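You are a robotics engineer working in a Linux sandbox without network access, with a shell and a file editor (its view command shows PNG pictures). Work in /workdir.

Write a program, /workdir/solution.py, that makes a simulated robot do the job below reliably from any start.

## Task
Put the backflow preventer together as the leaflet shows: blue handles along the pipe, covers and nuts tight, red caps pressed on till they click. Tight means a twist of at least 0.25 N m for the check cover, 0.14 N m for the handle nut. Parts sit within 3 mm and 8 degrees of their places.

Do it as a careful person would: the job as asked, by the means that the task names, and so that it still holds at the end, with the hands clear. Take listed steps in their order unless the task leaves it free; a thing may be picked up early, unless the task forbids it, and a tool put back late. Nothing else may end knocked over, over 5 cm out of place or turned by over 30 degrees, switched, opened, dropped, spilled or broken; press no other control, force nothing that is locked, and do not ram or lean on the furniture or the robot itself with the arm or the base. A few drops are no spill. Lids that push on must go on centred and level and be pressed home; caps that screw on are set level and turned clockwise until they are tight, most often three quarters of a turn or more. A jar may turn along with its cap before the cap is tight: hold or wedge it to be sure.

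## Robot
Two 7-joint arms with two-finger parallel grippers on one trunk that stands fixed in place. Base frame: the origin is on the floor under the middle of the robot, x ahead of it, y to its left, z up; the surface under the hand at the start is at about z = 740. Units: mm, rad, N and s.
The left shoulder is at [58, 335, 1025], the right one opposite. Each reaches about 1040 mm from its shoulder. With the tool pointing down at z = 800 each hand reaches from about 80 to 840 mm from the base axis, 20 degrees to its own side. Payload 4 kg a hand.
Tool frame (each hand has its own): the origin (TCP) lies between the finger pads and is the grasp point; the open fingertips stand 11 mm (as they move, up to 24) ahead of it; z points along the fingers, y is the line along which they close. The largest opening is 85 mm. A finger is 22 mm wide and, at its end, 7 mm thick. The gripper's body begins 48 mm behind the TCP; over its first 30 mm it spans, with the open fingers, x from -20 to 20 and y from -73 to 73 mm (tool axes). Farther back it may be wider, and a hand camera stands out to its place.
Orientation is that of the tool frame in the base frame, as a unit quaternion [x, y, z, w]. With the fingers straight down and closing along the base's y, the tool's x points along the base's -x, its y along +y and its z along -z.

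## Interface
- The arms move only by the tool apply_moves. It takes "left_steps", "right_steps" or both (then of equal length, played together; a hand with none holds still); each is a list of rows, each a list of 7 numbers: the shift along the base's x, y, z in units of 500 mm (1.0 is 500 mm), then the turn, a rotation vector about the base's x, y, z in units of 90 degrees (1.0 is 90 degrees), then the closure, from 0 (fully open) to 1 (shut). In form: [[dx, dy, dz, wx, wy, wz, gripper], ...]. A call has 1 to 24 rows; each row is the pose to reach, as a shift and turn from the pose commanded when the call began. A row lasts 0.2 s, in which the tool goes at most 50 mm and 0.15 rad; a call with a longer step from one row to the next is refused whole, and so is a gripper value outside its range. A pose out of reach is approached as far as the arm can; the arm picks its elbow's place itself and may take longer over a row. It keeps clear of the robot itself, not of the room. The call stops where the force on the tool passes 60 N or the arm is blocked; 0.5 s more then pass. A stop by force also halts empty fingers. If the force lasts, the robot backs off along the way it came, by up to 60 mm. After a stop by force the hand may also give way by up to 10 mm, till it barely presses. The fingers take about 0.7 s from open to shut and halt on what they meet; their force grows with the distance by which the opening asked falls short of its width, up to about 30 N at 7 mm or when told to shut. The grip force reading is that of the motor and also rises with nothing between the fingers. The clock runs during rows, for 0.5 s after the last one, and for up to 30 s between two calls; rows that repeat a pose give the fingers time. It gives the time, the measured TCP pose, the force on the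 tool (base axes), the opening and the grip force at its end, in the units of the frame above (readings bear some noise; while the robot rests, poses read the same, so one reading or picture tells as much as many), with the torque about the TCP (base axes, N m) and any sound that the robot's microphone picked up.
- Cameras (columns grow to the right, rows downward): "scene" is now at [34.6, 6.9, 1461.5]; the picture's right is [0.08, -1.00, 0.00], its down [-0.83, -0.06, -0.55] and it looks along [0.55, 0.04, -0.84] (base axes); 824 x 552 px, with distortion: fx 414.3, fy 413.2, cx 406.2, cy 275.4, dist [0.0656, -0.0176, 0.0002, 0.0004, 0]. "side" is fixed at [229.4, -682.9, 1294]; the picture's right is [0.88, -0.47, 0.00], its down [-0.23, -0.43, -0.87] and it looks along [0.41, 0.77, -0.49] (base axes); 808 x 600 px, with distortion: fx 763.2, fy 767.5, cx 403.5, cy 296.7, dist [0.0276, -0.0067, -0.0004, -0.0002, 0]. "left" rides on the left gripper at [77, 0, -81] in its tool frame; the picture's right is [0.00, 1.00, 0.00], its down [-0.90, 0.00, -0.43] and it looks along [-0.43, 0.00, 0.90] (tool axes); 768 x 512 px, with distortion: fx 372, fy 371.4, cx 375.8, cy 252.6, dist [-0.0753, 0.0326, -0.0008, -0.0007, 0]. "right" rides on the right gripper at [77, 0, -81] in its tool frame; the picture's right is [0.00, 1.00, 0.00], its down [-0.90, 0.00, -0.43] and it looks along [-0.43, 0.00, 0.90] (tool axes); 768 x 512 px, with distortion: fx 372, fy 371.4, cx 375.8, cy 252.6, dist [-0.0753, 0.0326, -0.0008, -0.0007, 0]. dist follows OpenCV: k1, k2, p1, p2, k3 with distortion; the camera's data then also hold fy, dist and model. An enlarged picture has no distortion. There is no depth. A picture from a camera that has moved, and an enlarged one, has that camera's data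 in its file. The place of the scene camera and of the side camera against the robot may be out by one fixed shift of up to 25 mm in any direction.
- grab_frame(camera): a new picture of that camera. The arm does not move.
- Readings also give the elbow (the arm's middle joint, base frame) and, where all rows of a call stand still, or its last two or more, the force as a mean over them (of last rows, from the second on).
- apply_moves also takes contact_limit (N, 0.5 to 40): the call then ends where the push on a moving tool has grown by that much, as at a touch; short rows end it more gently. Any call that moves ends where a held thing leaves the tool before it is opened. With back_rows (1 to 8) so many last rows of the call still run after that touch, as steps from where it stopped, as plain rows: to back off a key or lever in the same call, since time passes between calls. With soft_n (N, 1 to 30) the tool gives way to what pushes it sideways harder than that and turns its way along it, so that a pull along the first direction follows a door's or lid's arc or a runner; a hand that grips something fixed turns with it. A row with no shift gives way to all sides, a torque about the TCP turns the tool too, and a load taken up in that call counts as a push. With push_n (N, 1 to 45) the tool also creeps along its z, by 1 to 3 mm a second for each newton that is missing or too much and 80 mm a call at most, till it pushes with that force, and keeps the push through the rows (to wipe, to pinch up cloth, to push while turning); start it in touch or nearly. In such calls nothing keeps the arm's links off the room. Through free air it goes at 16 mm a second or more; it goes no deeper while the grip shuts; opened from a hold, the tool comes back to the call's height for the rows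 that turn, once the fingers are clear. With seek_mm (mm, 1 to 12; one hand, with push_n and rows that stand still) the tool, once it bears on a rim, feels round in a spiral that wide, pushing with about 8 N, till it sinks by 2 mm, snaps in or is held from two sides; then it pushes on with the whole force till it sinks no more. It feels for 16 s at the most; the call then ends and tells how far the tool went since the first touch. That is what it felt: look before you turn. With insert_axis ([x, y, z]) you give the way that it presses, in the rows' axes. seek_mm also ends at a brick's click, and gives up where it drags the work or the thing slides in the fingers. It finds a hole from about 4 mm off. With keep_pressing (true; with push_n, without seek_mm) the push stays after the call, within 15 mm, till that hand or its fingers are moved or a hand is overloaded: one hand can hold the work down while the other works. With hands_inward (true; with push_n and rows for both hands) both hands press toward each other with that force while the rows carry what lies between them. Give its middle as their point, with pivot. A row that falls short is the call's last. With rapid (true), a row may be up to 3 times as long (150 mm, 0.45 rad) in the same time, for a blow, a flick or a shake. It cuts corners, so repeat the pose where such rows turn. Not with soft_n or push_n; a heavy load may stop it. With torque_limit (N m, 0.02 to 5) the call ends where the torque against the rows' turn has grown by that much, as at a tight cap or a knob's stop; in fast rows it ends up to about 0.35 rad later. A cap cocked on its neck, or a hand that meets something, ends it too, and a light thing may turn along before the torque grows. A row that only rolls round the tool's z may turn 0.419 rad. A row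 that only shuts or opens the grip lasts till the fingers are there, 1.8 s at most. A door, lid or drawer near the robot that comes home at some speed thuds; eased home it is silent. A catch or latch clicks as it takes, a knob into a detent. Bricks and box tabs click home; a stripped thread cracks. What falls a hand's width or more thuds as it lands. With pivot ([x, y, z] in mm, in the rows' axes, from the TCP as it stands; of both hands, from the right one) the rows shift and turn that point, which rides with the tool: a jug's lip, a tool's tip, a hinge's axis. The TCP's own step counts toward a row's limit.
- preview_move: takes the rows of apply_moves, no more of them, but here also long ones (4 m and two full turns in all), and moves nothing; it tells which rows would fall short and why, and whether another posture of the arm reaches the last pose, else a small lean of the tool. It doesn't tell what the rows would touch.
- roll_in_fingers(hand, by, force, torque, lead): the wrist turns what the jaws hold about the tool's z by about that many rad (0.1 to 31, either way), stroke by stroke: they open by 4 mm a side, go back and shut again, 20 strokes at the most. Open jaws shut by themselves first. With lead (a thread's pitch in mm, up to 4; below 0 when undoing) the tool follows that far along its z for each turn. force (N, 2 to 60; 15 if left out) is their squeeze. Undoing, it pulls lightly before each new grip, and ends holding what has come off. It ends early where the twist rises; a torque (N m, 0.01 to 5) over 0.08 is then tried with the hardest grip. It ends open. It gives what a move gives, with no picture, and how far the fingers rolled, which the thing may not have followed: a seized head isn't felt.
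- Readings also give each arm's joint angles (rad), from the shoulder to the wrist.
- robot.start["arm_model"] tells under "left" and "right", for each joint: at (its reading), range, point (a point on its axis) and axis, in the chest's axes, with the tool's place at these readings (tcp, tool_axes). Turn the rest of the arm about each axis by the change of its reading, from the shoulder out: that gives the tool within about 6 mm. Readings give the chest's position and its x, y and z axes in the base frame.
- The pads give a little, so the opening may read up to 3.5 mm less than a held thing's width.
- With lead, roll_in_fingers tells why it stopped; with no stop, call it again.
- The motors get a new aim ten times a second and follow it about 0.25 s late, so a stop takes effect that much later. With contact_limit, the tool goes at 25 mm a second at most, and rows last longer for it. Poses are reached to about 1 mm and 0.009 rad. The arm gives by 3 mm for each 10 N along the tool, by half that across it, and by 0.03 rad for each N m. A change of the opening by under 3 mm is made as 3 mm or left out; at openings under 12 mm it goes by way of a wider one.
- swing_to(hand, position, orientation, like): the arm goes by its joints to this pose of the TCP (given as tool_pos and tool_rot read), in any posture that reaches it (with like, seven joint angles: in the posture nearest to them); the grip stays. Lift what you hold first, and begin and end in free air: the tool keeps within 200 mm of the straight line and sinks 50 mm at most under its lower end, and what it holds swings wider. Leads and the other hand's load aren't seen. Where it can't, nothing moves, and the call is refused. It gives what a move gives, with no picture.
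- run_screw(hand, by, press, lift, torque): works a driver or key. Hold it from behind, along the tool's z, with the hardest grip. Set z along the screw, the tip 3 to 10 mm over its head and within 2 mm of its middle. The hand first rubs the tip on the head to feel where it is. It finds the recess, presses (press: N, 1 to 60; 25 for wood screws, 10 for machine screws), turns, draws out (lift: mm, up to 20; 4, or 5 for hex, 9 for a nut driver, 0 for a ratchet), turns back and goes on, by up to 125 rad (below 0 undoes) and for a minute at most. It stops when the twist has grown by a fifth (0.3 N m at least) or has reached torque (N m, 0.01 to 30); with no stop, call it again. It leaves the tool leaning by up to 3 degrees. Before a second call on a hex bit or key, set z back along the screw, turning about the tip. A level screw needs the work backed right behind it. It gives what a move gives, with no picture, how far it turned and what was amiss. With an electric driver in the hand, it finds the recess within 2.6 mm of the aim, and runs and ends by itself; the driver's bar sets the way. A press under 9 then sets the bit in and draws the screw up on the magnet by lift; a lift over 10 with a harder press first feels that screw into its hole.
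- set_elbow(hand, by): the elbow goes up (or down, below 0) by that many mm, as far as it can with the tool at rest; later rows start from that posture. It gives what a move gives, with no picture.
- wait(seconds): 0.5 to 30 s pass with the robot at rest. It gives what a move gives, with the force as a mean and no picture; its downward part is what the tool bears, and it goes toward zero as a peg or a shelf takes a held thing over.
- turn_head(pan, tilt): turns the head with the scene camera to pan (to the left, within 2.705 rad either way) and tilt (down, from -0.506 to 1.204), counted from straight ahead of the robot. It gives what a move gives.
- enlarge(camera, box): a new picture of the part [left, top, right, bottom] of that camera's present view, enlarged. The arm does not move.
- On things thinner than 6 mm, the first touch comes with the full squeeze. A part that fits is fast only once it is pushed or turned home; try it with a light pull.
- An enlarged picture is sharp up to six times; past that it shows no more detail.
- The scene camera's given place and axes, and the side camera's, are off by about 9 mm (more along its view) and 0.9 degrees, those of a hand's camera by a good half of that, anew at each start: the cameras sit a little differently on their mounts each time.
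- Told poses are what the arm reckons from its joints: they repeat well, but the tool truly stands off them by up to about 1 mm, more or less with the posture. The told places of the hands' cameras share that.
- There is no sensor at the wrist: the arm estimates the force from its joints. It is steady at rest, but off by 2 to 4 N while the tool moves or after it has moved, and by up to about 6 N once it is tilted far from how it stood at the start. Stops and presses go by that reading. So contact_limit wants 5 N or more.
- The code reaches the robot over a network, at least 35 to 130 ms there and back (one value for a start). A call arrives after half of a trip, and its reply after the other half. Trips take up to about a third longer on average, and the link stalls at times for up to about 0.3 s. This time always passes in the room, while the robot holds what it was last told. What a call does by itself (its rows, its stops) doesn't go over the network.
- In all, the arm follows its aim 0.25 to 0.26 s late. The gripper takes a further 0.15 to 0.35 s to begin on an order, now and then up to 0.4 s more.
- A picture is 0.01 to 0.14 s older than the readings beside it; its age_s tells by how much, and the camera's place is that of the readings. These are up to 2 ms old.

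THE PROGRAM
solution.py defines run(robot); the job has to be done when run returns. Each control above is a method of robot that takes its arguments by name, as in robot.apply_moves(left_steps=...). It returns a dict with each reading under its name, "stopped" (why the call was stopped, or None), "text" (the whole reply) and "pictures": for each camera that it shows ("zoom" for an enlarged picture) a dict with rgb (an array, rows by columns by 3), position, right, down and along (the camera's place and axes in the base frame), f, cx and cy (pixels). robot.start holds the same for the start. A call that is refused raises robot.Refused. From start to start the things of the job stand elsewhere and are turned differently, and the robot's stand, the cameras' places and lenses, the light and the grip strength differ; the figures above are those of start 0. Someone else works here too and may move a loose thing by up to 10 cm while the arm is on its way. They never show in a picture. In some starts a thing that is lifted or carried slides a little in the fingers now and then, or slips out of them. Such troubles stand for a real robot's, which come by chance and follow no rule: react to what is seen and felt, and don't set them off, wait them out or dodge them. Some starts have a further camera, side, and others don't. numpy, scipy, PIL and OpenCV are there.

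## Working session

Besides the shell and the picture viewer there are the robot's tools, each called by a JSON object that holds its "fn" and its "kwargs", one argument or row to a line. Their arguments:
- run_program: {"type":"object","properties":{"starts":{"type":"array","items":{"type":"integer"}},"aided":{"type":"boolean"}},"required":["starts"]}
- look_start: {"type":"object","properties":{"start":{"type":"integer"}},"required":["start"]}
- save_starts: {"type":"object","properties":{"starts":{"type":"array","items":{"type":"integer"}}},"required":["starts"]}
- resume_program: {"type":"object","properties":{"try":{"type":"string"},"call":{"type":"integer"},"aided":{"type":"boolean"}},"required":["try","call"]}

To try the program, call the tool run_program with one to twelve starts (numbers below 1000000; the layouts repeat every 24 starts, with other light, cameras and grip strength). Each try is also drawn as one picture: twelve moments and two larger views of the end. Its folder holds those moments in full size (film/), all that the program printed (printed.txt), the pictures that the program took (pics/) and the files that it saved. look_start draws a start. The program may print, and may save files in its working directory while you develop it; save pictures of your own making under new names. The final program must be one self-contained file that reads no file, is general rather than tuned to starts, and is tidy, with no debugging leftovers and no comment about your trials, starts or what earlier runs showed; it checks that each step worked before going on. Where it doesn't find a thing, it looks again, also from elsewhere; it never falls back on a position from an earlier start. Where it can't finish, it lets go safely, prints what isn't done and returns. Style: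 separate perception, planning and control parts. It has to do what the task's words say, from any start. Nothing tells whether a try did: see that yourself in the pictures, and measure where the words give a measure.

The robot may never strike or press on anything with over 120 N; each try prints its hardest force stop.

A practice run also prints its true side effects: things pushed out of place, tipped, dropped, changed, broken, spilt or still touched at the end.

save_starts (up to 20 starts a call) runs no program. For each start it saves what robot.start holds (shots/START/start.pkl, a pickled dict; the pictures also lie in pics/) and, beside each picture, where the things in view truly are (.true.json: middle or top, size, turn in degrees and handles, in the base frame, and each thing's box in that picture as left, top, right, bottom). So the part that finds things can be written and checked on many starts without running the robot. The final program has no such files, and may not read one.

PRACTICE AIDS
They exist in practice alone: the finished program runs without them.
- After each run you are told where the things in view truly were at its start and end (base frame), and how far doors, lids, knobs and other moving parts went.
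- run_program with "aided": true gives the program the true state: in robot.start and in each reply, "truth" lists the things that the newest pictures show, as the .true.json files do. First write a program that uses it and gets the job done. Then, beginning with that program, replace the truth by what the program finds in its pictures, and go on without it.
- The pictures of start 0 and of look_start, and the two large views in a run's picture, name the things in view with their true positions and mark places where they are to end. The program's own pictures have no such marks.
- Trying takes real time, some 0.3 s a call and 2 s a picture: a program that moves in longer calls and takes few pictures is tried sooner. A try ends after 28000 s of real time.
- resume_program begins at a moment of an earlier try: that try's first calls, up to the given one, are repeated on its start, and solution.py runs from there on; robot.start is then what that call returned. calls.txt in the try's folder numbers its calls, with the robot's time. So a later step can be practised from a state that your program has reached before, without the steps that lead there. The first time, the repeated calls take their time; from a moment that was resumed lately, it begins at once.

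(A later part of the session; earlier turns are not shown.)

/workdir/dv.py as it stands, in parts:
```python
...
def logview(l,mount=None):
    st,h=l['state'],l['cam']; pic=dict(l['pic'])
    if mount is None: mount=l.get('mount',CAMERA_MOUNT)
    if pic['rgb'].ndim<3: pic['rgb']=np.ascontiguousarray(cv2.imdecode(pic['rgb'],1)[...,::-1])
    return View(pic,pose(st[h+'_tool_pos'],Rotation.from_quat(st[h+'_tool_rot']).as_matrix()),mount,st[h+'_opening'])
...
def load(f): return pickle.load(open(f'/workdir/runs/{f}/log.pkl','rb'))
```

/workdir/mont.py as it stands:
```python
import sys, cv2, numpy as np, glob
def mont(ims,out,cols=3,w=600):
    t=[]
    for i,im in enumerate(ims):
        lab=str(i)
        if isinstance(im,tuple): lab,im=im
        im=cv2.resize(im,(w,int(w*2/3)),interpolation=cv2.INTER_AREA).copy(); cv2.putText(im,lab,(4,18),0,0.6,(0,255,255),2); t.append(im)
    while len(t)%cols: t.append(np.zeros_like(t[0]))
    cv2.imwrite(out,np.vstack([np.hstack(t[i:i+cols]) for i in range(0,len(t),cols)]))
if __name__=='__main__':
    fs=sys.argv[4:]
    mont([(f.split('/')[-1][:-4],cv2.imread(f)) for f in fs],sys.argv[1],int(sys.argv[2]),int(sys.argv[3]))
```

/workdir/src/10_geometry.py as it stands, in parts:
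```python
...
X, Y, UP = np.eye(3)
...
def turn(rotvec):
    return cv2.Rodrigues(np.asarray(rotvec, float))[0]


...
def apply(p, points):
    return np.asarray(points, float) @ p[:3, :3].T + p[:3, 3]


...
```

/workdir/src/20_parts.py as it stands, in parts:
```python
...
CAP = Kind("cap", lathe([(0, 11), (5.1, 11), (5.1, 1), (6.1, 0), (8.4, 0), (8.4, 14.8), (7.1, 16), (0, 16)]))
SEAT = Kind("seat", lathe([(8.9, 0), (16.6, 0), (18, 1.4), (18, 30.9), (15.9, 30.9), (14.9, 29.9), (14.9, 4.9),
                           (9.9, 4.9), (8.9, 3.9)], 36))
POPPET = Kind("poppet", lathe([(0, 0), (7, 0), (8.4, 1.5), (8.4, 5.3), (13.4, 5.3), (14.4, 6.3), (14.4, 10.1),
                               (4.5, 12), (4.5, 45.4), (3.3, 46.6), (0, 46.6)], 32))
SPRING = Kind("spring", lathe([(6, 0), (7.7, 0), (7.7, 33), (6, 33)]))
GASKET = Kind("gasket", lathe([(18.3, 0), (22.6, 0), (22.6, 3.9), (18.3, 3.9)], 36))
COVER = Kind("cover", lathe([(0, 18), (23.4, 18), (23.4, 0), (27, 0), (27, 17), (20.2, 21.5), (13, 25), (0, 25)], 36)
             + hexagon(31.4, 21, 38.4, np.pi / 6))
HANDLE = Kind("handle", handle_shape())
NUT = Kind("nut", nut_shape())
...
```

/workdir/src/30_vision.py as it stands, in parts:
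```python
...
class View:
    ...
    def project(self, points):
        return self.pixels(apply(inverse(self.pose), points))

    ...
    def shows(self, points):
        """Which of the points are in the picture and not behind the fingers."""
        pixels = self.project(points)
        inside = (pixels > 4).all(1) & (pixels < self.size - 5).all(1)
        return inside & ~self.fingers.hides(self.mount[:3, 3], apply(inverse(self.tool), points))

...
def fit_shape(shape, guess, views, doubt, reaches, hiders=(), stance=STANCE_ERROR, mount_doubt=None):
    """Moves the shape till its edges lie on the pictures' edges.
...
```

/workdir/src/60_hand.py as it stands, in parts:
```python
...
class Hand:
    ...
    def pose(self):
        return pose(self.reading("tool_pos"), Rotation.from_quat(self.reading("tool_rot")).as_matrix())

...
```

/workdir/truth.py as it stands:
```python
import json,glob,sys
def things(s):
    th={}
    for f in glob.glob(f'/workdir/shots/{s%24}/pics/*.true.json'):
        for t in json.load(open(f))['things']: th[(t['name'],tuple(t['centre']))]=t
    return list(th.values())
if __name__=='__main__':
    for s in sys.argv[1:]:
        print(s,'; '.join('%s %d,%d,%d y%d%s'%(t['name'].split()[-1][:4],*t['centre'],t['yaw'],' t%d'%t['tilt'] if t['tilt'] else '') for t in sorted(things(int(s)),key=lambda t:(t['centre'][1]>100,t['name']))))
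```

{"fn": "run_program", "kwargs": {
  "starts": [24,25,26,27,28,29,30,31,32,33,34,35]
}}

```text
start 24: the program ran to its end; ended at 41 s after 28 calls; force stops 0; side effects: none; picture: runs/022_start24/film.png
truly, at the start (base frame, mm): backflow preventer middle [610.0, 90.0, 785.0], turned -29.0 degrees; check seat middle [568.0, 498.0, 764.0], turned 109.0 degrees; check poppet middle [516.0, 315.0, 763.0], turned 71.0 degrees; check spring middle [434.0, 358.0, 756.0], turned 89.0 degrees; cover gasket middle [665.0, 330.0, 761.0], turned -90.0 degrees; tee handle middle [669.0, 538.0, 752.0], turned -149.0 degrees; check seat middle [595.0, -150.0, 765.0], turned -90.0 degrees; check poppet middle [595.0, -220.0, 776.0], turned -90.0 degrees; check spring middle [478.0, -208.0, 756.0], turned -13.0 degrees; cover gasket middle [665.0, -150.0, 761.0], turned -90.0 degrees; tee handle middle [810.0, -99.0, 752.0], turned 104.0 degrees; check cover middle [665.0, 405.0, 768.0], turned -90.0 degrees; handle nut middle [730.0, 480.0, 760.0], turned -90.0 degrees; test cock cap middle [738.0, 320.0, 757.0], turned -106.0 degrees; check cover middle [665.0, -225.0, 769.0], turned -90.0 degrees; handle nut middle [730.0, -300.0, 761.0], turned -90.0 degrees
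truly, at the end (base frame, mm): backflow preventer middle [610.0, 90.0, 785.0], turned -29.0 degrees; check seat middle [568.0, 498.0, 764.0], turned 109.0 degrees; check poppet middle [516.0, 315.0, 763.0], turned 71.0 degrees; check spring middle [434.0, 358.0, 756.0], turned 89.0 degrees; cover gasket middle [665.0, 330.0, 761.0], turned -90.0 degrees; tee handle middle [669.0, 538.0, 752.0], turned -149.0 degrees; check seat middle [595.0, -150.0, 765.0], turned -90.0 degrees; check poppet middle [595.0, -220.0, 776.0], turned -90.0 degrees; check spring middle [478.0, -208.0, 756.0], turned -13.0 degrees; cover gasket middle [665.0, -150.0, 761.0], turned -90.0 degrees; tee handle middle [810.0, -99.0, 752.0], turned 104.0 degrees; check cover middle [665.0, 405.0, 768.0], turned -90.0 degrees; handle nut middle [730.0, 480.0, 760.0], turned -90.0 degrees; test cock cap middle [738.0, 320.0, 757.0], turned -106.0 degrees; check cover middle [665.0, -225.0, 769.0], turned -90.0 degrees; handle nut middle [730.0, -300.0, 761.0], turned -90.0 degrees

start 25: the program ran to its end; ended at 40 s after 28 calls; force stops 0; side effects: none; picture: runs/022_start25/film.png
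truly, at the start (base frame, mm): backflow preventer middle [551.0, 56.0, 785.0], turned -20.0 degrees; check seat middle [396.0, 406.0, 755.0], turned 119.0 degrees; check poppet middle [580.0, 430.0, 772.0], turned -175.0 degrees; check spring middle [394.0, 234.0, 756.0], turned 176.0 degrees; cover gasket middle [621.0, 287.0, 761.0], turned -91.0 degrees; tee handle middle [624.0, 437.0, 754.0], turned -91.0 degrees; check seat middle [545.0, -200.0, 765.0], turned -90.0 degrees; check poppet middle [545.0, -270.0, 776.0], turned -90.0 degrees; check spring middle [335.0, -210.0, 756.0], turned 142.0 degrees; cover gasket middle [615.0, -200.0, 761.0], turned -90.0 degrees; tee handle middle [730.0, -177.0, 755.0], turned 100.0 degrees; check cover middle [622.0, 362.0, 768.0], turned -91.0 degrees; handle nut middle [689.0, 435.0, 760.0], turned -91.0 degrees; test cock cap middle [707.0, 480.0, 757.0], turned -104.0 degrees; check cover middle [615.0, -275.0, 769.0], turned -90.0 degrees; handle nut middle [680.0, -350.0, 761.0], turned -90.0 degrees
truly, at the end (base frame, mm): backflow preventer middle [551.0, 56.0, 785.0], turned -20.0 degrees; check seat middle [396.0, 406.0, 755.0], turned 119.0 degrees; check poppet middle [580.0, 430.0, 772.0], turned -175.0 degrees; check spring middle [394.0, 234.0, 756.0], turned 176.0 degrees; cover gasket middle [621.0, 287.0, 761.0], turned -91.0 degrees; tee handle middle [624.0, 437.0, 754.0], turned -91.0 degrees; check seat middle [545.0, -200.0, 765.0], turned -90.0 degrees; check poppet middle [545.0, -270.0, 776.0], turned -90.0 degrees; check spring middle [335.0, -210.0, 756.0], turned 142.0 degrees; cover gasket middle [615.0, -200.0, 761.0], turned -90.0 degrees; tee handle middle [730.0, -177.0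, 755.0], turned 100.0 degrees; check cover middle [622.0, 362.0, 768.0], turned -91.0 degrees; handle nut middle [689.0, 435.0, 760.0], turned -91.0 degrees; test cock cap middle [707.0, 480.0, 757.0], turned -104.0 degrees; check cover middle [615.0, -275.0, 769.0], turned -90.0 degrees; handle nut middle [680.0, -350.0, 761.0], turned -90.0 degrees

start 26: the program ran to its end; ended at 41 s after 28 calls; force stops 0; side effects: none; picture: runs/022_start26/film.png
truly, at the start (base frame, mm): backflow preventer middle [643.0, 198.0, 785.0], turned 151.0 degrees; check seat middle [483.0, 433.0, 760.0], turned 169.0 degrees; check poppet middle [435.0, 570.0, 750.0], turned 77.0 degrees; check spring middle [575.0, 643.0, 756.0], turned -81.0 degrees; cover gasket middle [613.0, 421.0, 761.0], turned -92.0 degrees; tee handle middle [617.0, 571.0, 754.0], turned -91.0 degrees; check seat middle [534.0, 7.0, 760.0], turned -47.0 degrees; check poppet middle [546.0, -68.0, 772.0], turned 68.0 degrees; check spring middle [430.0, -8.0, 756.0], turned -77.0 degrees; cover gasket middle [615.0, -50.0, 761.0], turned -90.0 degrees; tee handle middle [735.0, -117.0, 755.0], turned -139.0 degrees; check cover middle [615.0, 496.0, 768.0], turned -91.0 degrees; handle nut middle [682.0, 569.0, 760.0], turned -91.0 degrees; test cock cap middle [670.0, 529.0, 757.0], turned 36.0 degrees; check cover middle [648.0, -130.0, 769.0], turned 12.0 degrees; handle nut middle [680.0, -200.0, 761.0], turned -90.0 degrees
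truly, at the end (base frame, mm): backflow preventer middle [643.0, 198.0, 785.0], turned 151.0 degrees; check seat middle [483.0, 433.0, 760.0], turned 169.0 degrees; check poppet middle [435.0, 570.0, 750.0], turned 77.0 degrees; check spring middle [575.0, 643.0, 756.0], turned -81.0 degrees; cover gasket middle [613.0, 421.0, 761.0], turned -92.0 degrees; tee handle middle [617.0, 571.0, 754.0], turned -91.0 degrees; check seat middle [534.0, 7.0, 760.0], turned -47.0 degrees; check poppet middle [546.0, -68.0, 772.0], turned 68.0 degrees; check spring middle [430.0, -8.0, 756.0], turned -77.0 degrees; cover gasket middle [615.0, -50.0, 761.0], turned -90.0 degrees; tee handle middle [735.0, -117.0, 755.0], turned -139.0 degrees; check cover middle [615.0, 496.0, 768.0], turned -91.0 degrees; handle nut middle [682.0, 569.0, 760.0], turned -91.0 degrees; test cock cap middle [670.0, 529.0, 757.0], turned 36.0 degrees; check cover middle [648.0, -130.0, 769.0], turned 12.0 degrees; handle nut middle [680.0, -200.0, 761.0], turned -90.0 degrees

start 27: the program ran to its end; ended at 42 s after 28 calls; force stops 0; side effects: none; picture: runs/022_start27/film.png
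truly, at the start (base frame, mm): backflow preventer middle [615.0, 162.0, 785.0], turned 5.0 degrees; check seat middle [448.0, 352.0, 755.0], turned 137.0 degrees; check poppet middle [503.0, 499.0, 750.0], turned -103.0 degrees; check spring middle [559.0, 549.0, 765.0], turned 46.0 degrees; cover gasket middle [669.0, 408.0, 761.0], turned -90.0 degrees; tee handle middle [669.0, 558.0, 754.0], turned -90.0 degrees; check seat middle [595.0, -100.0, 765.0], turned -90.0 degrees; check poppet middle [568.0, -184.0, 772.0], turned 22.0 degrees; check spring middle [484.0, -67.0, 756.0], turned 81.0 degrees; cover gasket middle [665.0, -100.0, 761.0], turned -90.0 degrees; tee handle middle [665.0, -250.0, 755.0], turned -90.0 degrees; check cover middle [669.0, 483.0, 768.0], turned -90.0 degrees; handle nut middle [734.0, 558.0, 760.0], turned -90.0 degrees; test cock cap middle [710.0, 332.0, 748.0], turned 86.0 degrees; check cover middle [665.0, -175.0, 769.0], turned -90.0 degrees; handle nut middle [730.0, -250.0, 761.0], turned -90.0 degrees
truly, at the end (base frame, mm): backflow preventer middle [615.0, 162.0, 785.0], turned 5.0 degrees; check seat middle [448.0, 352.0, 755.0], turned 137.0 degrees; check poppet middle [503.0, 499.0, 750.0], turned -103.0 degrees; check spring middle [559.0, 549.0, 765.0], turned 46.0 degrees; cover gasket middle [669.0, 408.0, 761.0], turned -90.0 degrees; tee handle middle [669.0, 558.0, 754.0], turned -90.0 degrees; check seat middle [595.0, -100.0, 765.0], turned -90.0 degrees; check poppet middle [568.0, -184.0, 772.0], turned 22.0 degrees; check spring middle [484.0, -67.0, 756.0], turned 81.0 degrees; cover gasket middle [665.0, -100.0, 761.0], turned -90.0 degrees; tee handle middle [665.0, -250.0, 755.0], turned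 -90.0 degrees; check cover middle [669.0, 483.0, 768.0], turned -90.0 degrees; handle nut middle [734.0, 558.0, 760.0], turned -90.0 degrees; test cock cap middle [710.0, 332.0, 748.0], turned 86.0 degrees; check cover middle [665.0, -175.0, 769.0], turned -90.0 degrees; handle nut middle [730.0, -250.0, 761.0], turned -90.0 degrees

start 28: the program ran to its end; ended at 41 s after 28 calls; force stops 0; side effects: none; picture: runs/022_start28/film.png
truly, at the start (base frame, mm): backflow preventer middle [635.0, 207.0, 785.0], turned 4.0 degrees; check seat middle [519.0, 423.0, 764.0], turned 44.0 degrees; check poppet middle [457.0, 382.0, 763.0], turned -54.0 degrees; check spring middle [498.0, 317.0, 747.0], turned -5.0 degrees; cover gasket middle [615.0, 380.0, 761.0], turned -90.0 degrees; tee handle middle [674.0, 603.0, 749.0], turned 1.0 degrees; check seat middle [545.0, -100.0, 765.0], turned -90.0 degrees; check poppet middle [530.0, -7.0, 750.0], turned 48.0 degrees; check spring middle [463.0, -142.0, 756.0], turned 121.0 degrees; cover gasket middle [615.0, -100.0, 761.0], turned -90.0 degrees; tee handle middle [682.0, -128.0, 755.0], turned 129.0 degrees; check cover middle [625.0, 483.0, 768.0], turned -160.0 degrees; handle nut middle [680.0, 530.0, 760.0], turned -90.0 degrees; test cock cap middle [709.0, 444.0, 757.0], turned -109.0 degrees; check cover middle [598.0, -210.0, 769.0], turned 29.0 degrees; handle nut middle [680.0, -249.0, 761.0], turned -90.0 degrees
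truly, at the end (base frame, mm): backflow preventer middle [635.0, 207.0, 785.0], turned 4.0 degrees; check seat middle [519.0, 423.0, 764.0], turned 44.0 degrees; check poppet middle [457.0, 382.0, 763.0], turned -54.0 degrees; check spring middle [498.0, 317.0, 747.0], turned -5.0 degrees; cover gasket middle [615.0, 380.0, 761.0], turned -90.0 degrees; tee handle middle [674.0, 603.0, 749.0], turned 1.0 degrees; check seat middle [545.0, -100.0, 765.0], turned -90.0 degrees; check poppet middle [530.0, -7.0, 750.0], turned 48.0 degrees; check spring middle [463.0, -142.0, 756.0], turned 121.0 degrees; cover gasket middle [615.0, -100.0, 761.0], turned -90.0 degrees; tee handle middle [682.0, -128.0, 755.0], turned 129.0 degrees; check cover middle [625.0, 483.0, 768.0], turned -160.0 degrees; handle nut middle [680.0, 530.0, 760.0], turned -90.0 degrees; test cock cap middle [709.0, 444.0, 757.0], turned -109.0 degrees; check cover middle [598.0, -210.0, 769.0], turned 29.0 degrees; handle nut middle [680.0, -249.0, 761.0], turned -90.0 degrees

start 29: the program ran to its end; ended at 42 s after 28 calls; force stops 0; side effects: none; picture: runs/022_start29/film.png
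truly, at the start (base frame, mm): backflow preventer middle [693.0, 24.0, 785.0], turned -96.0 degrees; check seat middle [423.0, 238.0, 755.0], turned 136.0 degrees; check poppet middle [453.0, 406.0, 763.0], turned 83.0 degrees; check spring middle [515.0, 423.0, 765.0], turned -179.0 degrees; cover gasket middle [587.0, 313.0, 761.0], turned -90.0 degrees; tee handle middle [666.0, 307.0, 754.0], turned -127.0 degrees; check seat middle [545.0, -200.0, 765.0], turned -90.0 degrees; check poppet middle [545.0, -270.0, 776.0], turned -90.0 degrees; check spring middle [488.0, -383.0, 756.0], turned -83.0 degrees; cover gasket middle [615.0, -200.0, 761.0], turned -90.0 degrees; tee handle middle [715.0, -211.0, 755.0], turned 83.0 degrees; check cover middle [586.0, 388.0, 768.0], turned -90.0 degrees; handle nut middle [651.0, 463.0, 760.0], turned -90.0 degrees; test cock cap middle [681.0, 358.0, 757.0], turned -163.0 degrees; check cover middle [615.0, -275.0, 769.0], turned -90.0 degrees; handle nut middle [680.0, -350.0, 761.0], turned -90.0 degrees
truly, at the end (base frame, mm): backflow preventer middle [693.0, 24.0, 785.0], turned -96.0 degrees; check seat middle [423.0, 238.0, 755.0], turned 136.0 degrees; check poppet middle [453.0, 406.0, 763.0], turned 83.0 degrees; check spring middle [515.0, 423.0, 765.0], turned -179.0 degrees; cover gasket middle [587.0, 313.0, 761.0], turned -90.0 degrees; tee handle middle [666.0, 307.0, 754.0], turned -127.0 degrees; check seat middle [545.0, -200.0, 765.0], turned -90.0 degrees; check poppet middle [545.0, -270.0, 776.0], turned -90.0 degrees; check spring middle [488.0, -383.0, 756.0], turned -83.0 degrees; cover gasket middle [615.0, -200.0, 761.0], turned -90.0 degrees; tee handle middle [715.0, -211.0,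 755.0], turned 83.0 degrees; check cover middle [586.0, 388.0, 768.0], turned -90.0 degrees; handle nut middle [651.0, 463.0, 760.0], turned -90.0 degrees; test cock cap middle [681.0, 358.0, 757.0], turned -163.0 degrees; check cover middle [615.0, -275.0, 769.0], turned -90.0 degrees; handle nut middle [680.0, -350.0, 761.0], turned -90.0 degrees

start 30: the program ran to its end; ended at 42 s after 28 calls; force stops 0; side effects: none; picture: runs/022_start30/film.png
truly, at the start (base frame, mm): backflow preventer middle [595.0, 31.0, 785.0], turned 33.0 degrees; check seat middle [418.0, 236.0, 755.0], turned -27.0 degrees; check poppet middle [473.0, 536.0, 750.0], turned -101.0 degrees; check spring middle [522.0, 310.0, 765.0], turned 161.0 degrees; cover gasket middle [615.0, 280.0, 761.0], turned -90.0 degrees; tee handle middle [697.0, 494.0, 752.0], turned 95.0 degrees; check seat middle [555.0, -214.0, 765.0], turned 177.0 degrees; check poppet middle [545.0, -270.0, 776.0], turned -90.0 degrees; check spring middle [356.0, -378.0, 756.0], turned -156.0 degrees; cover gasket middle [615.0, -200.0, 761.0], turned -90.0 degrees; tee handle middle [740.0, -235.0, 755.0], turned 168.0 degrees; check cover middle [615.0, 355.0, 768.0], turned -90.0 degrees; handle nut middle [680.0, 430.0, 760.0], turned -90.0 degrees; test cock cap middle [689.0, 282.0, 757.0], turned 67.0 degrees; check cover middle [615.0, -275.0, 769.0], turned -90.0 degrees; handle nut middle [680.0, -350.0, 761.0], turned -90.0 degrees
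truly, at the end (base frame, mm): backflow preventer middle [595.0, 31.0, 785.0], turned 33.0 degrees; check seat middle [418.0, 236.0, 755.0], turned -27.0 degrees; check poppet middle [473.0, 536.0, 750.0], turned -101.0 degrees; check spring middle [522.0, 310.0, 765.0], turned 161.0 degrees; cover gasket middle [615.0, 280.0, 761.0], turned -90.0 degrees; tee handle middle [697.0, 494.0, 752.0], turned 95.0 degrees; check seat middle [555.0, -214.0, 765.0], turned 177.0 degrees; check poppet middle [545.0, -270.0, 776.0], turned -90.0 degrees; check spring middle [356.0, -378.0, 756.0], turned -156.0 degrees; cover gasket middle [615.0, -200.0, 761.0], turned -90.0 degrees; tee handle middle [740.0, -235.0, 755.0], turned 168.0 degrees; check cover middle [615.0, 355.0, 768.0], turned -90.0 degrees; handle nut middle [680.0, 430.0, 760.0], turned -90.0 degrees; test cock cap middle [689.0, 282.0, 757.0], turned 67.0 degrees; check cover middle [615.0, -275.0, 769.0], turned -90.0 degrees; handle nut middle [680.0, -350.0, 761.0], turned -90.0 degrees

start 31: the program ran to its end; ended at 43 s after 29 calls; force stops 0; side effects: none; picture: runs/022_start31/film.png
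truly, at the start (base frame, mm): backflow preventer middle [628.0, -46.0, 785.0], turned 172.0 degrees; check seat middle [474.0, 261.0, 755.0], turned -180.0 degrees; check poppet middle [448.0, 148.0, 763.0], turned 144.0 degrees; check spring middle [504.0, 199.0, 765.0], turned 148.0 degrees; cover gasket middle [615.0, 180.0, 761.0], turned -90.0 degrees; tee handle middle [646.0, 387.0, 750.0], turned -1.0 degrees; check seat middle [545.0, -300.0, 765.0], turned -90.0 degrees; check poppet middle [545.0, -370.0, 776.0], turned -90.0 degrees; check spring middle [556.0, -424.0, 766.0], turned 46.0 degrees; cover gasket middle [615.0, -300.0, 761.0], turned -90.0 degrees; tee handle middle [751.0, -320.0, 755.0], turned -92.0 degrees; check cover middle [615.0, 286.0, 768.0], turned -17.0 degrees; handle nut middle [680.0, 330.0, 760.0], turned -90.0 degrees; test cock cap middle [711.0, 349.0, 757.0], turned -122.0 degrees; check cover middle [615.0, -375.0, 769.0], turned -90.0 degrees; handle nut middle [680.0, -450.0, 761.0], turned -90.0 degrees
truly, at the end (base frame, mm): backflow preventer middle [628.0, -46.0, 785.0], turned 172.0 degrees; check seat middle [474.0, 261.0, 755.0], turned -180.0 degrees; check poppet middle [448.0, 148.0, 763.0], turned 144.0 degrees; check spring middle [504.0, 199.0, 765.0], turned 148.0 degrees; cover gasket middle [615.0, 180.0, 761.0], turned -90.0 degrees; tee handle middle [646.0, 387.0, 750.0], turned -1.0 degrees; check seat middle [545.0, -300.0, 765.0], turned -90.0 degrees; check poppet middle [545.0, -370.0, 776.0], turned -90.0 degrees; check spring middle [556.0, -424.0, 766.0], turned 46.0 degrees; cover gasket middle [615.0, -300.0, 761.0], turned -90.0 degrees; tee handle middle [751.0, -320.0, 755.0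], turned -92.0 degrees; check cover middle [615.0, 286.0, 768.0], turned -17.0 degrees; handle nut middle [680.0, 330.0, 760.0], turned -90.0 degrees; test cock cap middle [711.0, 349.0, 757.0], turned -122.0 degrees; check cover middle [615.0, -375.0, 769.0], turned -90.0 degrees; handle nut middle [680.0, -450.0, 761.0], turned -90.0 degrees

start 32: the program ran to its end; ended at 40 s after 28 calls; force stops 0; side effects: none; picture: runs/022_start32/film.png
truly, at the start (base frame, mm): backflow preventer middle [621.0, 202.0, 785.0], turned -87.0 degrees; check seat middle [483.0, 447.0, 760.0], turned -121.0 degrees; check poppet middle [446.0, 359.0, 750.0], turned -81.0 degrees; check spring middle [573.0, 553.0, 765.0], turned -72.0 degrees; cover gasket middle [615.0, 430.0, 761.0], turned -90.0 degrees; tee handle middle [615.0, 580.0, 754.0], turned -90.0 degrees; check seat middle [538.0, 5.0, 760.0], turned 18.0 degrees; check poppet middle [545.0, -120.0, 776.0], turned -90.0 degrees; check spring middle [369.0, -73.0, 756.0], turned 171.0 degrees; cover gasket middle [615.0, -50.0, 761.0], turned -90.0 degrees; tee handle middle [687.0, -167.0, 755.0], turned -177.0 degrees; check cover middle [684.0, 504.0, 768.0], turned -1.0 degrees; handle nut middle [680.0, 580.0, 760.0], turned -90.0 degrees; test cock cap middle [654.0, 618.0, 757.0], turned -54.0 degrees; check cover middle [615.0, -125.0, 769.0], turned -90.0 degrees; handle nut middle [680.0, -200.0, 761.0], turned -90.0 degrees
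truly, at the end (base frame, mm): backflow preventer middle [621.0, 202.0, 785.0], turned -87.0 degrees; check seat middle [483.0, 447.0, 760.0], turned -121.0 degrees; check poppet middle [446.0, 359.0, 750.0], turned -81.0 degrees; check spring middle [573.0, 553.0, 765.0], turned -72.0 degrees; cover gasket middle [615.0, 430.0, 761.0], turned -90.0 degrees; tee handle middle [615.0, 580.0, 754.0], turned -90.0 degrees; check seat middle [538.0, 5.0, 760.0], turned 18.0 degrees; check poppet middle [545.0, -120.0, 776.0], turned -90.0 degrees; check spring middle [369.0, -73.0, 756.0], turned 171.0 degrees; cover gasket middle [615.0, -50.0, 761.0], turned -90.0 degrees; tee handle middle [687.0, -167.0, 755.0], turned -177.0 degrees; check cover middle [684.0, 504.0, 768.0], turned -1.0 degrees; handle nut middle [680.0, 580.0, 760.0], turned -90.0 degrees; test cock cap middle [654.0, 618.0, 757.0], turned -54.0 degrees; check cover middle [615.0, -125.0, 769.0], turned -90.0 degrees; handle nut middle [680.0, -200.0, 761.0], turned -90.0 degrees

start 33: the program ran to its end; ended at 42 s after 28 calls; force stops 0; side effects: none; picture: runs/022_start33/film.png
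truly, at the start (base frame, mm): backflow preventer middle [675.0, 13.0, 785.0], turned 173.0 degrees; check seat middle [541.0, 361.0, 761.0], turned 108.0 degrees; check poppet middle [570.0, 251.0, 772.0], turned -102.0 degrees; check spring middle [452.0, 333.0, 756.0], turned -172.0 degrees; cover gasket middle [675.0, 279.0, 761.0], turned -85.0 degrees; tee handle middle [647.0, 486.0, 753.0], turned 77.0 degrees; check seat middle [596.0, -165.0, 765.0], turned 0.0 degrees; check poppet middle [595.0, -270.0, 776.0], turned -90.0 degrees; check spring middle [460.0, -305.0, 756.0], turned -5.0 degrees; cover gasket middle [665.0, -200.0, 761.0], turned -90.0 degrees; tee handle middle [665.0, -350.0, 755.0], turned -90.0 degrees; check cover middle [663.0, 384.0, 768.0], turned 71.0 degrees; handle nut middle [726.0, 434.0, 760.0], turned -85.0 degrees; test cock cap middle [781.0, 252.0, 757.0], turned 171.0 degrees; check cover middle [665.0, -275.0, 769.0], turned -90.0 degrees; handle nut middle [730.0, -350.0, 761.0], turned -90.0 degrees
truly, at the end (base frame, mm): backflow preventer middle [675.0, 13.0, 785.0], turned 173.0 degrees; check seat middle [541.0, 361.0, 761.0], turned 108.0 degrees; check poppet middle [570.0, 251.0, 772.0], turned -102.0 degrees; check spring middle [452.0, 333.0, 756.0], turned -172.0 degrees; cover gasket middle [675.0, 279.0, 761.0], turned -85.0 degrees; tee handle middle [647.0, 486.0, 753.0], turned 77.0 degrees; check seat middle [596.0, -165.0, 765.0], turned 0.0 degrees; check poppet middle [595.0, -270.0, 776.0], turned -90.0 degrees; check spring middle [460.0, -305.0, 756.0], turned -5.0 degrees; cover gasket middle [665.0, -200.0, 761.0], turned -90.0 degrees; tee handle middle [665.0, -350.0, 755.0],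 turned -90.0 degrees; check cover middle [663.0, 384.0, 768.0], turned 71.0 degrees; handle nut middle [726.0, 434.0, 760.0], turned -85.0 degrees; test cock cap middle [781.0, 252.0, 757.0], turned 171.0 degrees; check cover middle [665.0, -275.0, 769.0], turned -90.0 degrees; handle nut middle [730.0, -350.0, 761.0], turned -90.0 degrees

start 34: the program ran to its end; ended at 41 s after 28 calls; force stops 0; side effects: none; picture: runs/022_start34/film.png
truly, at the start (base frame, mm): backflow preventer middle [553.0, 201.0, 785.0], turned -167.0 degrees; check seat middle [373.0, 336.0, 755.0], turned 1.0 degrees; check poppet middle [572.0, 522.0, 772.0], turned -95.0 degrees; check spring middle [485.0, 347.0, 756.0], turned -122.0 degrees; cover gasket middle [615.0, 380.0, 761.0], turned -90.0 degrees; tee handle middle [642.0, 525.0, 754.0], turned -111.0 degrees; check seat middle [525.0, -108.0, 765.0], turned -7.0 degrees; check poppet middle [537.0, -199.0, 772.0], turned 178.0 degrees; check spring middle [578.0, -268.0, 766.0], turned 105.0 degrees; cover gasket middle [615.0, -100.0, 761.0], turned -90.0 degrees; tee handle middle [745.0, -235.0, 755.0], turned 81.0 degrees; check cover middle [615.0, 455.0, 768.0], turned -90.0 degrees; handle nut middle [680.0, 530.0, 760.0], turned -90.0 degrees; test cock cap middle [709.0, 567.0, 757.0], turned 135.0 degrees; check cover middle [615.0, -175.0, 769.0], turned -90.0 degrees; handle nut middle [680.0, -250.0, 761.0], turned -90.0 degrees
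truly, at the end (base frame, mm): backflow preventer middle [553.0, 201.0, 785.0], turned -167.0 degrees; check seat middle [373.0, 336.0, 755.0], turned 1.0 degrees; check poppet middle [572.0, 522.0, 772.0], turned -95.0 degrees; check spring middle [485.0, 347.0, 756.0], turned -122.0 degrees; cover gasket middle [615.0, 380.0, 761.0], turned -90.0 degrees; tee handle middle [642.0, 525.0, 754.0], turned -111.0 degrees; check seat middle [525.0, -108.0, 765.0], turned -7.0 degrees; check poppet middle [537.0, -199.0, 772.0], turned 178.0 degrees; check spring middle [578.0, -268.0, 766.0], turned 105.0 degrees; cover gasket middle [615.0, -100.0, 761.0], turned -90.0 degrees; tee handle middle [745.0, -235.0, 755.0], turned 81.0 degrees; check cover middle [615.0, 455.0, 768.0], turned -90.0 degrees; handle nut middle [680.0, 530.0, 760.0], turned -90.0 degrees; test cock cap middle [709.0, 567.0, 757.0], turned 135.0 degrees; check cover middle [615.0, -175.0, 769.0], turned -90.0 degrees; handle nut middle [680.0, -250.0, 761.0], turned -90.0 degrees

start 35: the program ran to its end; ended at 44 s after 30 calls; force stops 0; side effects: none; picture: runs/022_start35/film.png
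truly, at the start (base frame, mm): backflow preventer middle [610.0, -42.0, 785.0], turned 28.0 degrees; check seat middle [479.0, 212.0, 755.0], turned 25.0 degrees; check poppet middle [585.0, 270.0, 772.0], turned 52.0 degrees; check spring middle [584.0, 169.0, 747.0], turned -1.0 degrees; cover gasket middle [663.0, 233.0, 761.0], turned -91.0 degrees; tee handle middle [635.0, 406.0, 754.0], turned 54.0 degrees; check seat middle [593.0, -215.0, 765.0], turned -148.0 degrees; check poppet middle [574.0, -351.0, 772.0], turned 151.0 degrees; check spring middle [541.0, -412.0, 756.0], turned 133.0 degrees; cover gasket middle [665.0, -250.0, 761.0], turned -90.0 degrees; tee handle middle [807.0, -333.0, 755.0], turned -71.0 degrees; check cover middle [664.0, 308.0, 768.0], turned -91.0 degrees; handle nut middle [730.0, 383.0, 760.0], turned -91.0 degrees; test cock cap middle [746.0, 265.0, 757.0], turned 139.0 degrees; check cover middle [665.0, -325.0, 769.0], turned -90.0 degrees; handle nut middle [730.0, -400.0, 761.0], turned -90.0 degrees
truly, at the end (base frame, mm): backflow preventer middle [610.0, -42.0, 785.0], turned 28.0 degrees; check seat middle [479.0, 212.0, 755.0], turned 25.0 degrees; check poppet middle [585.0, 270.0, 772.0], turned 52.0 degrees; check spring middle [584.0, 169.0, 747.0], turned -1.0 degrees; cover gasket middle [663.0, 233.0, 761.0], turned -91.0 degrees; tee handle middle [635.0, 406.0, 754.0], turned 54.0 degrees; check seat middle [593.0, -215.0, 765.0], turned -148.0 degrees; check poppet middle [574.0, -351.0, 772.0], turned 151.0 degrees; check spring middle [541.0, -412.0, 756.0], turned 133.0 degrees; cover gasket middle [665.0, -250.0, 761.0], turned -90.0 degrees; tee handle middle [807.0, -333.0, 755.0],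 turned -71.0 degrees; check cover middle [664.0, 308.0, 768.0], turned -91.0 degrees; handle nut middle [730.0, 383.0, 760.0], turned -91.0 degrees; test cock cap middle [746.0, 265.0, 757.0], turned 139.0 degrees; check cover middle [665.0, -325.0, 769.0], turned -90.0 degrees; handle nut middle [730.0, -400.0, 761.0], turned -90.0 degrees
```

```bash
cd /workdir; grep -h SETBACK runs/022_*/say.txt | sort | uniq -c; cat runs/022_start24/say.txt | cut -c1-150 | head -30; rm -f tmp/a.png; python3 - <<'E'
from dv import *
L=load('022_start28')
mont([logview(l).rgb[...,::-1] for l in L],'tmp/a.png',4,420)
E
```

```text
58.1926423336962 -0.5848480861178021
  .1 5.2  right_s=23 [687.9, -40.1, 1012.2] F[-3.5, -1.4, 2.4] T0.15 o85.2/0.1 q[0.1, 1.1, -0.2]
  .2 6.8  right_s=5 [720.1, -30.2, 1010.3] F[-3.0, -2.3, 1.9] T0.06 o85.2/0.2 q[0.2, 1.1, -0.5]
176.4419403051046 -0.8509923595688742
  .4 8.9  right_s=7 [559.8, -30.1, 1010.1] F[-3.0, 0.1, 0.9] T0.0 o85.2/0.1 q[0.2, 0.9, -0.7]
184.79817051100787 -1.2044968480724492
  .6 10.9  right_s=6 [400.4, -30.4, 1009.6] F[-2.0, -1.0, 1.3] T0.2 o85.2/0.0 q[0.3, 0.9, -1.2]
67.87775289320217 -0.17073820832292644
  .8 13.4  right_s=9 [399.6, -309.8, 1010.0] F[-3.5, -2.0, 1.2] T0.07 o85.2/0.1 q[0.7, 0.7, -0.5]
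184.1456940922031 -0.09593510189343521
  .10 15.6  right_s=7 [560.2, -309.7, 1009.8] F[-2.5, -1.2, -0.1] T0.16 o85.2/0.1 q[0.9, 0.7, 0.3]
131.97024935268007 -0.059814880996624256
  .12 17.6  right_s=6 [720.3, -310.1, 1009.3] F[-2.4, -3.0, 1.5] T0.14 o85.2/0.0 q[0.7, 0.9, 0.3]
  .14 20.9  right_s=13 [329.5, -430.0, 999.8] F[-2.6, -2.6, -0.3] T-0.1 o85.2/0.0 q[0.9, 1.1, 0.4]
125.96855636444366 0.24034231890220562
  .15 26.1  left_st=23 [696.6, 244.1, 1016.0] F[1.0, 0.7, 0.1] T-0.14 o85.2/0.0 q[0.5, 1.0, -0.3]
  .16 27.7  left_st=5 [719.9, 230.2, 1010.1] F[1.3, -1.3, 0.1] T-0.27 o85.2/0.0 q[0.4, 0.9, -0.0]
193.0381502829502 0.3789702398033481
  .18 29.6  left_st=6 [559.8, 230.5, 1009.5] F[0.1, -1.6, 0.4] T-0.18 o85.2/0.1 q[0.4, 0.7, -0.2]
81.01800790627124 0.640478695653287
  .20 31.5  left_st=6 [400.5, 230.1, 1009.9] F[-0.9, -1.0, -0.2] T-0.08 o85.2/0.2 q[0.3, 0.7, -0.7]
103.95941206832475 -0.9003021646201347
  .22 34.0  left_st=9 [399.5, 500.2, 1009.8] F[-1.0, -1.4, 0.3] T-0.07 o85.2/0.0 q[1.3, 0.7, 0.2]
210.6623852741714 -0.5662805136980574
  .24 36.2  left_st=7 [560.5, 499.7, 1010.0] F[0.9, -0.6, -0.1] T-0.25 o85.2/0.0 q[2.0, 0.8, -0.0]
112.20501536488212 -0.36791258670220783
  .26 38.1  left_st=6 [720.1, 499.9, 1009.9] F[-0.9, -1.0, -0.4] T-0.13 o85.2/0.0 q[2.2, 1.0, -0.1]
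  .28 41.4  left_st=12 [330.0, 430.2, 1000.5] F[0.8, -0.2, -0.8] T-0.1 o85.2/0.0 q[2.0, 1.1, 0.5]
```

View /workdir/tmp/a.png

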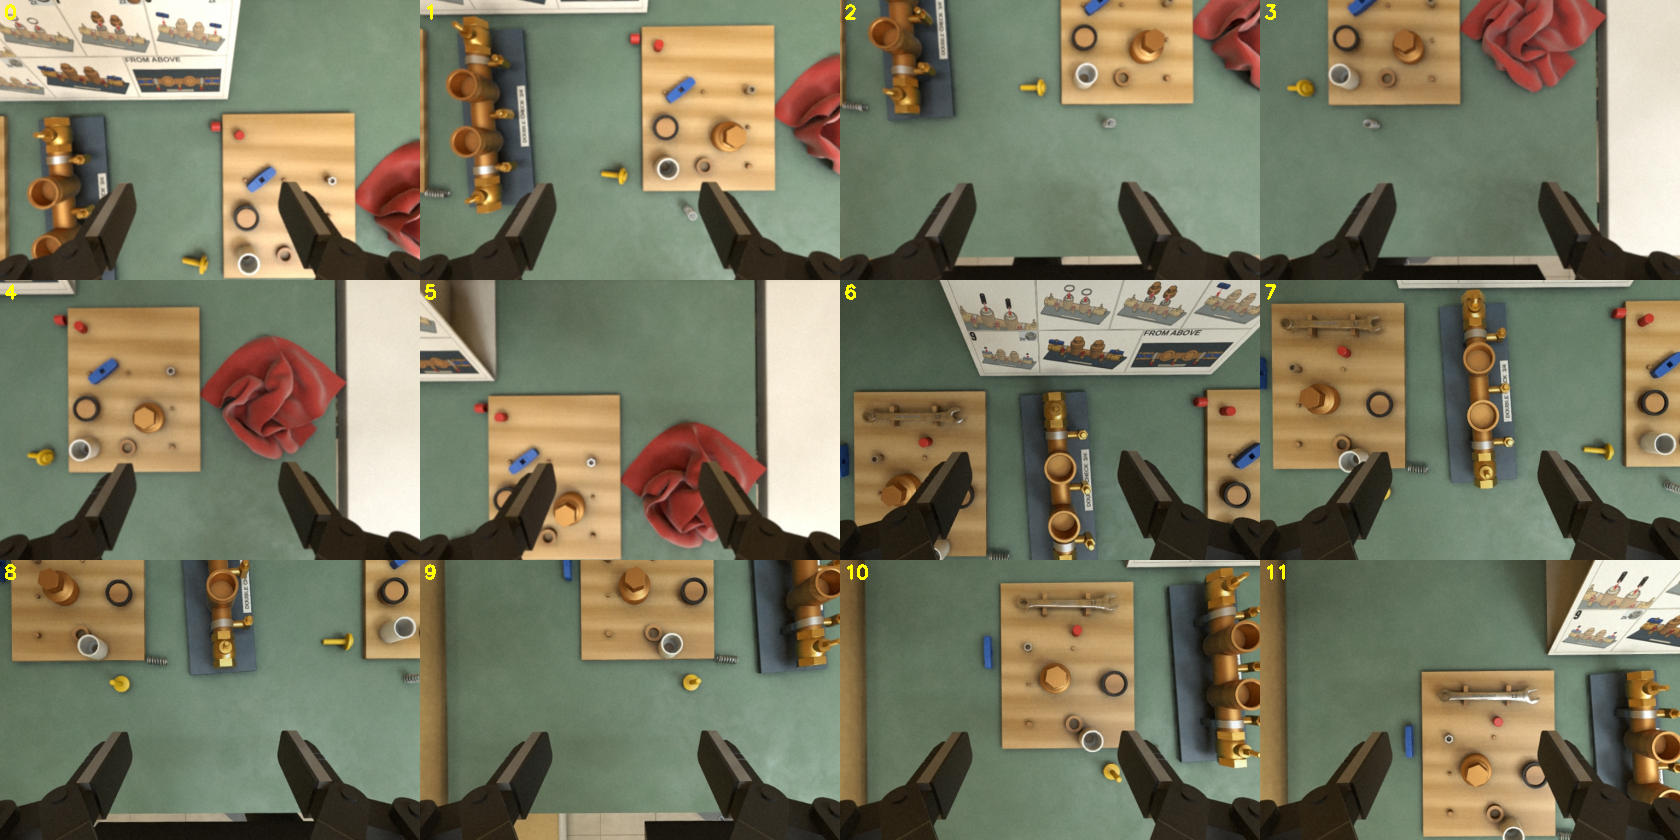

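```bash
cd /workdir && python3 - <<'E'
from dv import *
for r in ('022_start24','022_start31'):
  for l in load(r):
    s,h=l['state'],l['cam']; print(h,s[h+'_tool_pos'],s[h+'_elbow'],s[h+'_joint angles'])
  print()
import pickle
st=pickle.load(open('shots/0/start.pkl','rb')); print(st['arm_model']['left']['range'])
E
grep -h "q\[" runs/014_start9/say.txt | sed 's/.*q\[\([^,]*\),.*/\1/' | tr '\n' ' ' | cut -c1-700
```

```text
right [720.1, -30.2, 1010.3] [308.0, -170.0, 1323.9] [0.592, 0.775, 0.192, 0.913, 0.072, 1.07, -0.501]
right [559.8, -30.1, 1010.1] [185.9, -195.9, 1403.0] [0.845, 0.447, 0.25, 1.504, 0.197, 0.852, -0.742]
right [400.4, -30.4, 1009.6] [99.1, -252.1, 1436.0] [1.171, 0.206, 0.255, 1.857, 0.398, 0.852, -1.154]
right [399.6, -309.8, 1010.0] [7.9, -411.9, 1434.1] [0.932, -0.241, 0.672, 2.246, 0.407, 0.689, -0.51]
right [560.2, -309.7, 1009.8] [151.0, -255.9, 1429.0] [0.749, 0.271, 0.878, 1.861, -0.37, 0.688, 0.298]
right [720.3, -310.1, 1009.3] [293.1, -231.0, 1360.9] [0.431, 0.635, 0.721, 1.307, -0.557, 0.929, 0.34]
left [719.9, 230.2, 1010.1] [284.9, 245.0, 1370.0] [0.384, 0.602, 0.36, 1.255, -0.187, 0.883, -0.042]
left [559.8, 230.5, 1009.5] [150.7, 276.1, 1432.0] [0.59, 0.25, 0.412, 1.812, -0.016, 0.67, -0.201]
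left [400.5, 230.1, 1009.9] [30.0, 368.0, 1443.1] [0.789, -0.119, 0.312, 2.194, 0.368, 0.693, -0.714]
left [399.5, 500.2, 1009.8] [-16.0, 457.0, 1418.9] [0.96, -0.374, 1.326, 2.129, 0.286, 0.707, 0.243]
left [560.5, 499.7, 1010.0] [134.0, 507.0, 1400.0] [1.89, -0.483, 2.018, 1.752, 0.468, 0.764, -0.005]
left [720.1, 499.9, 1009.9] [277.0, 524.2, 1329.1] [2.36, -0.775, 2.227, 1.196, 0.623, 0.997, -0.07]

right [720.3, -30.0, 1009.6] [343.0, -225.1, 1318.9] [0.374, 0.803, -0.351, 0.899, 0.538, 1.129, -0.724]
right [559.7, -30.7, 1010.2] [234.0, -253.0, 1400.0] [0.447, 0.473, -0.36, 1.491, 0.571, 0.937, -1.021]
right [399.8, -30.2, 1010.1] [142.0, -280.1, 1434.1] [0.609, 0.236, -0.429, 1.836, 0.593, 0.932, -1.337]
right [399.8, -309.5, 1010.2] [-6.0, -347.0, 1440.0] [0.175, -0.162, 0.072, 2.229, 0.093, 0.641, -0.162]
right [559.9, -309.8, 1009.9] [150.0, -323.0, 1436.0] [0.143, 0.215, 0.112, 1.838, -0.012, 0.653, -0.03]
right [720.2, -309.7, 1009.9] [287.0, -313.8, 1379.1] [0.093, 0.571, 0.101, 1.288, -0.063, 0.848, 0.012]
left [720.1, 230.3, 1010.2] [288.8, 279.0, 1374.0] [0.243, 0.59, 0.108, 1.255, 0.009, 0.864, -0.171]
left [559.9, 230.2, 1010.4] [155.9, 298.3, 1433.1] [0.375, 0.241, 0.138, 1.803, 0.119, 0.677, -0.325]
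left [400.3, 230.3, 1009.6] [24.9, 355.8, 1442.8] [0.508, -0.103, 0.058, 2.185, 0.311, 0.684, -0.654]
left [399.8, 500.3, 1010.1] [33.0, 358.2, 1444.1] [0.564, -0.105, 1.187, 2.126, -0.243, 0.71, 0.794]
left [559.8, 500.6, 1010.5] [237.0, 277.9, 1402.9] [0.332, 0.44, 1.103, 1.751, -0.834, 0.969, 1.08]
left [720.4, 499.9, 1010.5] [356.2, 292.0, 1322.0] [0.154, 0.775, 1.0, 1.194, -0.956, 1.175, 0.829]

[[-3.05433, 3.05433], [-2.19911, 2.19911], [-3.05433, 3.05433], [0.03491, 2.53073], [-3.05433, 3.05433], [-2.04204, 2.04204], [-3.05433, 3.05433]]
-0.1 -0.1 -0.8 -0.7 -0.7 -0.7 -0.7 -0.7 -0.7 -0.7 -0.7 -0.7 -0.7 -0.7 -0.7 -0.7 -0.3 0.2 0.1 -0.3 -0.8 -0.9 -0.6 -0.9 -0.7 -0.7 -0.7 -0.7 -0.5 -0.5 -0.5 -0.5 -0.5 -0.5 -0.5 -0.5 -0.5 -0.6 -0.9 -0.7 -0.7 -0.7 -0.7 -0.7 -0.5 -0.5 -0.5 -0.5 -0.5 -0.5 -0.5 -0.5 -0.5 -0.6 -1.0 -0.6 -0.6 -0.6 -0.6 -0.5 -0.5 -0.5 -0.5 -0.5 -0.5 -0.5 -0.6 -0.9 -0.7 -0.7 -0.7 -0.7 -0.7 -0.7 -0.6 -0.8 -0.6 -0.6 -0.6 -0.6 -0.5 -0.5 -0.5 -0.5 -0.5 0.2 0.1 0.1 0.1 0.1 -0.4 -0.7 -0.3 -0.3 -0.3 -0.3 -0.7 -0.7 -0.7 -0.7 -0.7 -0.7 -0.7 -0.7 -0.7 -0.4 -0.6 -0.6 -0.6 -0.6 -0.6 -0.3 -0.3 -0.3 -0.2 -0.2 0.3 0.7 1.3 1.0 1.0 1.0 1.0 1.3 
```

```bash
cd /workdir && rm -f tmp/a.png; cat > tints.py <<'E'
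from dv import *
import truth as T
def tints(rgb):
    logs=np.log(cv2.GaussianBlur(rgb.astype(np.float32),(0,0),.8)+6)
    return np.dstack([logs[...,0]-logs[...,1],logs[...,2]-logs[...,1],logs.mean(2)])
def table_tint(t,start=(-.16,-.16),widths=(.15,.1,.07,.05,.04,.04)):
    p=t[::4,::4].reshape(-1,3); c=np.array(start)
    for w in widths:
        k=np.exp(-((p[:,:2]-c)**2).sum(1)/w**2/2)+1e-9; m=k@p/k.sum(); c=m[:2]
    return m
K={'cap':CAP,'seat':SEAT,'poppet':POPPET,'spring':SPRING,'gasket':GASKET,'cover':COVER,'handle':HANDLE,'nut':NUT}
if __name__=='__main__':
  import collections; D=collections.defaultdict(list)
  for s in range(24,36):
    L=load(f'022_start{s}'); V=[logview(l) for l in L]; tt=[tints(v.rgb) for v in V]; m=np.array([table_tint(t) for t in tt])
    print(s,m[:6].mean(0),m[:6].std(0),m[6:].mean(0),m[6:].std(0))
    for v,t,c in zip(V,tt,m):
      t=t-c
      for th in T.things(s):
        n=th['name'].split()[-1]
        if n not in K or th['tilt']>3: continue
        k=K[n]; h=k.shape.vertices[:,2].max(); P=pose(np.array(th['centre'])-h/2*UP,turn(np.radians(th['yaw'])*UP))
        if not v.shows(apply(P,k.shape.vertices[::7])).all(): continue
        f=fit_shape(k.shape,P,[v],[6,6,.1,.001,.001,.01],[9,5,3,2],stance=0); P=f.pose
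        mk=np.zeros(t.shape[:2],np.uint8)
        for q in v.project(apply(P,k.shape.vertices))[k.shape.faces]: cv2.fillConvexPoly(mk,np.int32(q*8),1,8,3)
        mk=cv2.erode(mk,np.ones((3,3))); px=t[mk>0]
        if len(px)>20: D[n].append(px[np.random.randint(0,len(px),60)])
      D['all'].append(t[::16,::16].reshape(-1,3))
  pickle.dump(dict(D),open('tmp/tints.pkl','wb'))
  ims=[]
  for n in D:
    p=np.vstack(D[n]); im=np.zeros((400,600,3),np.float32)
    for ax,(off,lo,hi) in ((1,(0,-2,1.2)),):
        H,_,_=np.histogram2d(p[:,1],p[:,0],bins=(200,300),range=[(-2,1.2),(-1,2)]); im[...,1]=cv2.resize(np.log1p(H)/np.log1p(H.max()),(600,400))
    im=(im*255).astype(np.uint8)
    for a in np.arange(-1,2.1,.5): cv2.line(im,(int((a+1)*200),0),(int((a+1)*200),400),(90,60,60) if a else (200,100,100))
    for b in np.arange(-2,1.2,.5): cv2.line(im,(0,int((b+2)*125)),(600,int((b+2)*125)),(90,60,60) if b else (200,100,100))
    ims.append((n,im)); print(n,np.percentile(p,[10,50,90],axis=0).T.round(2).tolist())
  mont(ims,'tmp/a.png',3,500)
E
python3 tints.py
```

```text
24 [-0.08 -0.19  4.96] [0.   0.01 0.11] [-0.09 -0.19  5.08] [0.01 0.01 0.12]
25 [-0.15 -0.18  4.88] [0.   0.01 0.09] [-0.14 -0.17  4.91] [0.   0.01 0.11]
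26 [-0.19 -0.15  4.69] [0.   0.01 0.09] [-0.16 -0.16  4.72] [0.01 0.01 0.08]
27 [-0.18 -0.12  5.06] [0.01 0.01 0.08] [-0.12 -0.14  5.01] [0.01 0.01 0.12]
28 [-0.14 -0.17  4.81] [0.   0.01 0.06] [-0.15 -0.18  4.7 ] [0.01 0.01 0.09]
29 [-0.11 -0.21  4.84] [0.   0.01 0.06] [-0.09 -0.23  4.8 ] [0.   0.01 0.13]
30 [-0.13 -0.17  4.81] [0.   0.01 0.06] [-0.11 -0.17  4.78] [0.   0.01 0.07]
31 [-0.1  -0.17  5.09] [0.   0.01 0.09] [-0.12 -0.18  4.92] [0.   0.01 0.11]
32 [-0.11 -0.2   4.68] [0.   0.01 0.08] [-0.1  -0.2   4.75] [0.01 0.01 0.06]
33 [-0.11 -0.15  4.96] [0.   0.01 0.06] [-0.1  -0.18  4.89] [0.   0.01 0.08]
34 [-0.09 -0.21  4.92] [0.   0.01 0.07] [-0.08 -0.21  4.91] [0.01 0.02 0.1 ]
35 [-0.11 -0.21  4.94] [0.   0.01 0.09] [-0.08 -0.24  4.98] [0.   0.01 0.1 ]
nut [[0.16, 0.28, 0.41], [-0.29, -0.07, 0.14], [-0.45, 0.12, 0.53]]
all [[-0.01, 0.03, 0.37], [-0.29, -0.01, 0.07], [-0.91, -0.0, 0.31]]
seat [[0.12, 0.17, 0.24], [-0.09, 0.05, 0.12], [-0.32, 0.08, 0.5]]
poppet [[0.17, 0.34, 0.44], [-1.65, -0.86, -0.4], [-0.5, 0.04, 0.32]]
gasket [[0.2, 0.26, 0.38], [-0.19, 0.0, 0.09], [-1.04, -0.74, -0.42]]
cover [[0.35, 0.52, 0.66], [-0.74, -0.49, -0.3], [-0.63, -0.17, 0.33]]
spring [[0.1, 0.16, 0.29], [-0.09, 0.05, 0.11], [-0.27, 0.04, 0.27]]
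cap [[0.73, 1.06, 1.25], [-0.29, -0.08, 0.06], [-0.78, -0.29, 0.01]]
handle [[-0.32, -0.21, 0.05], [0.44, 0.63, 0.68], [-0.45, -0.08, 0.11]]
```

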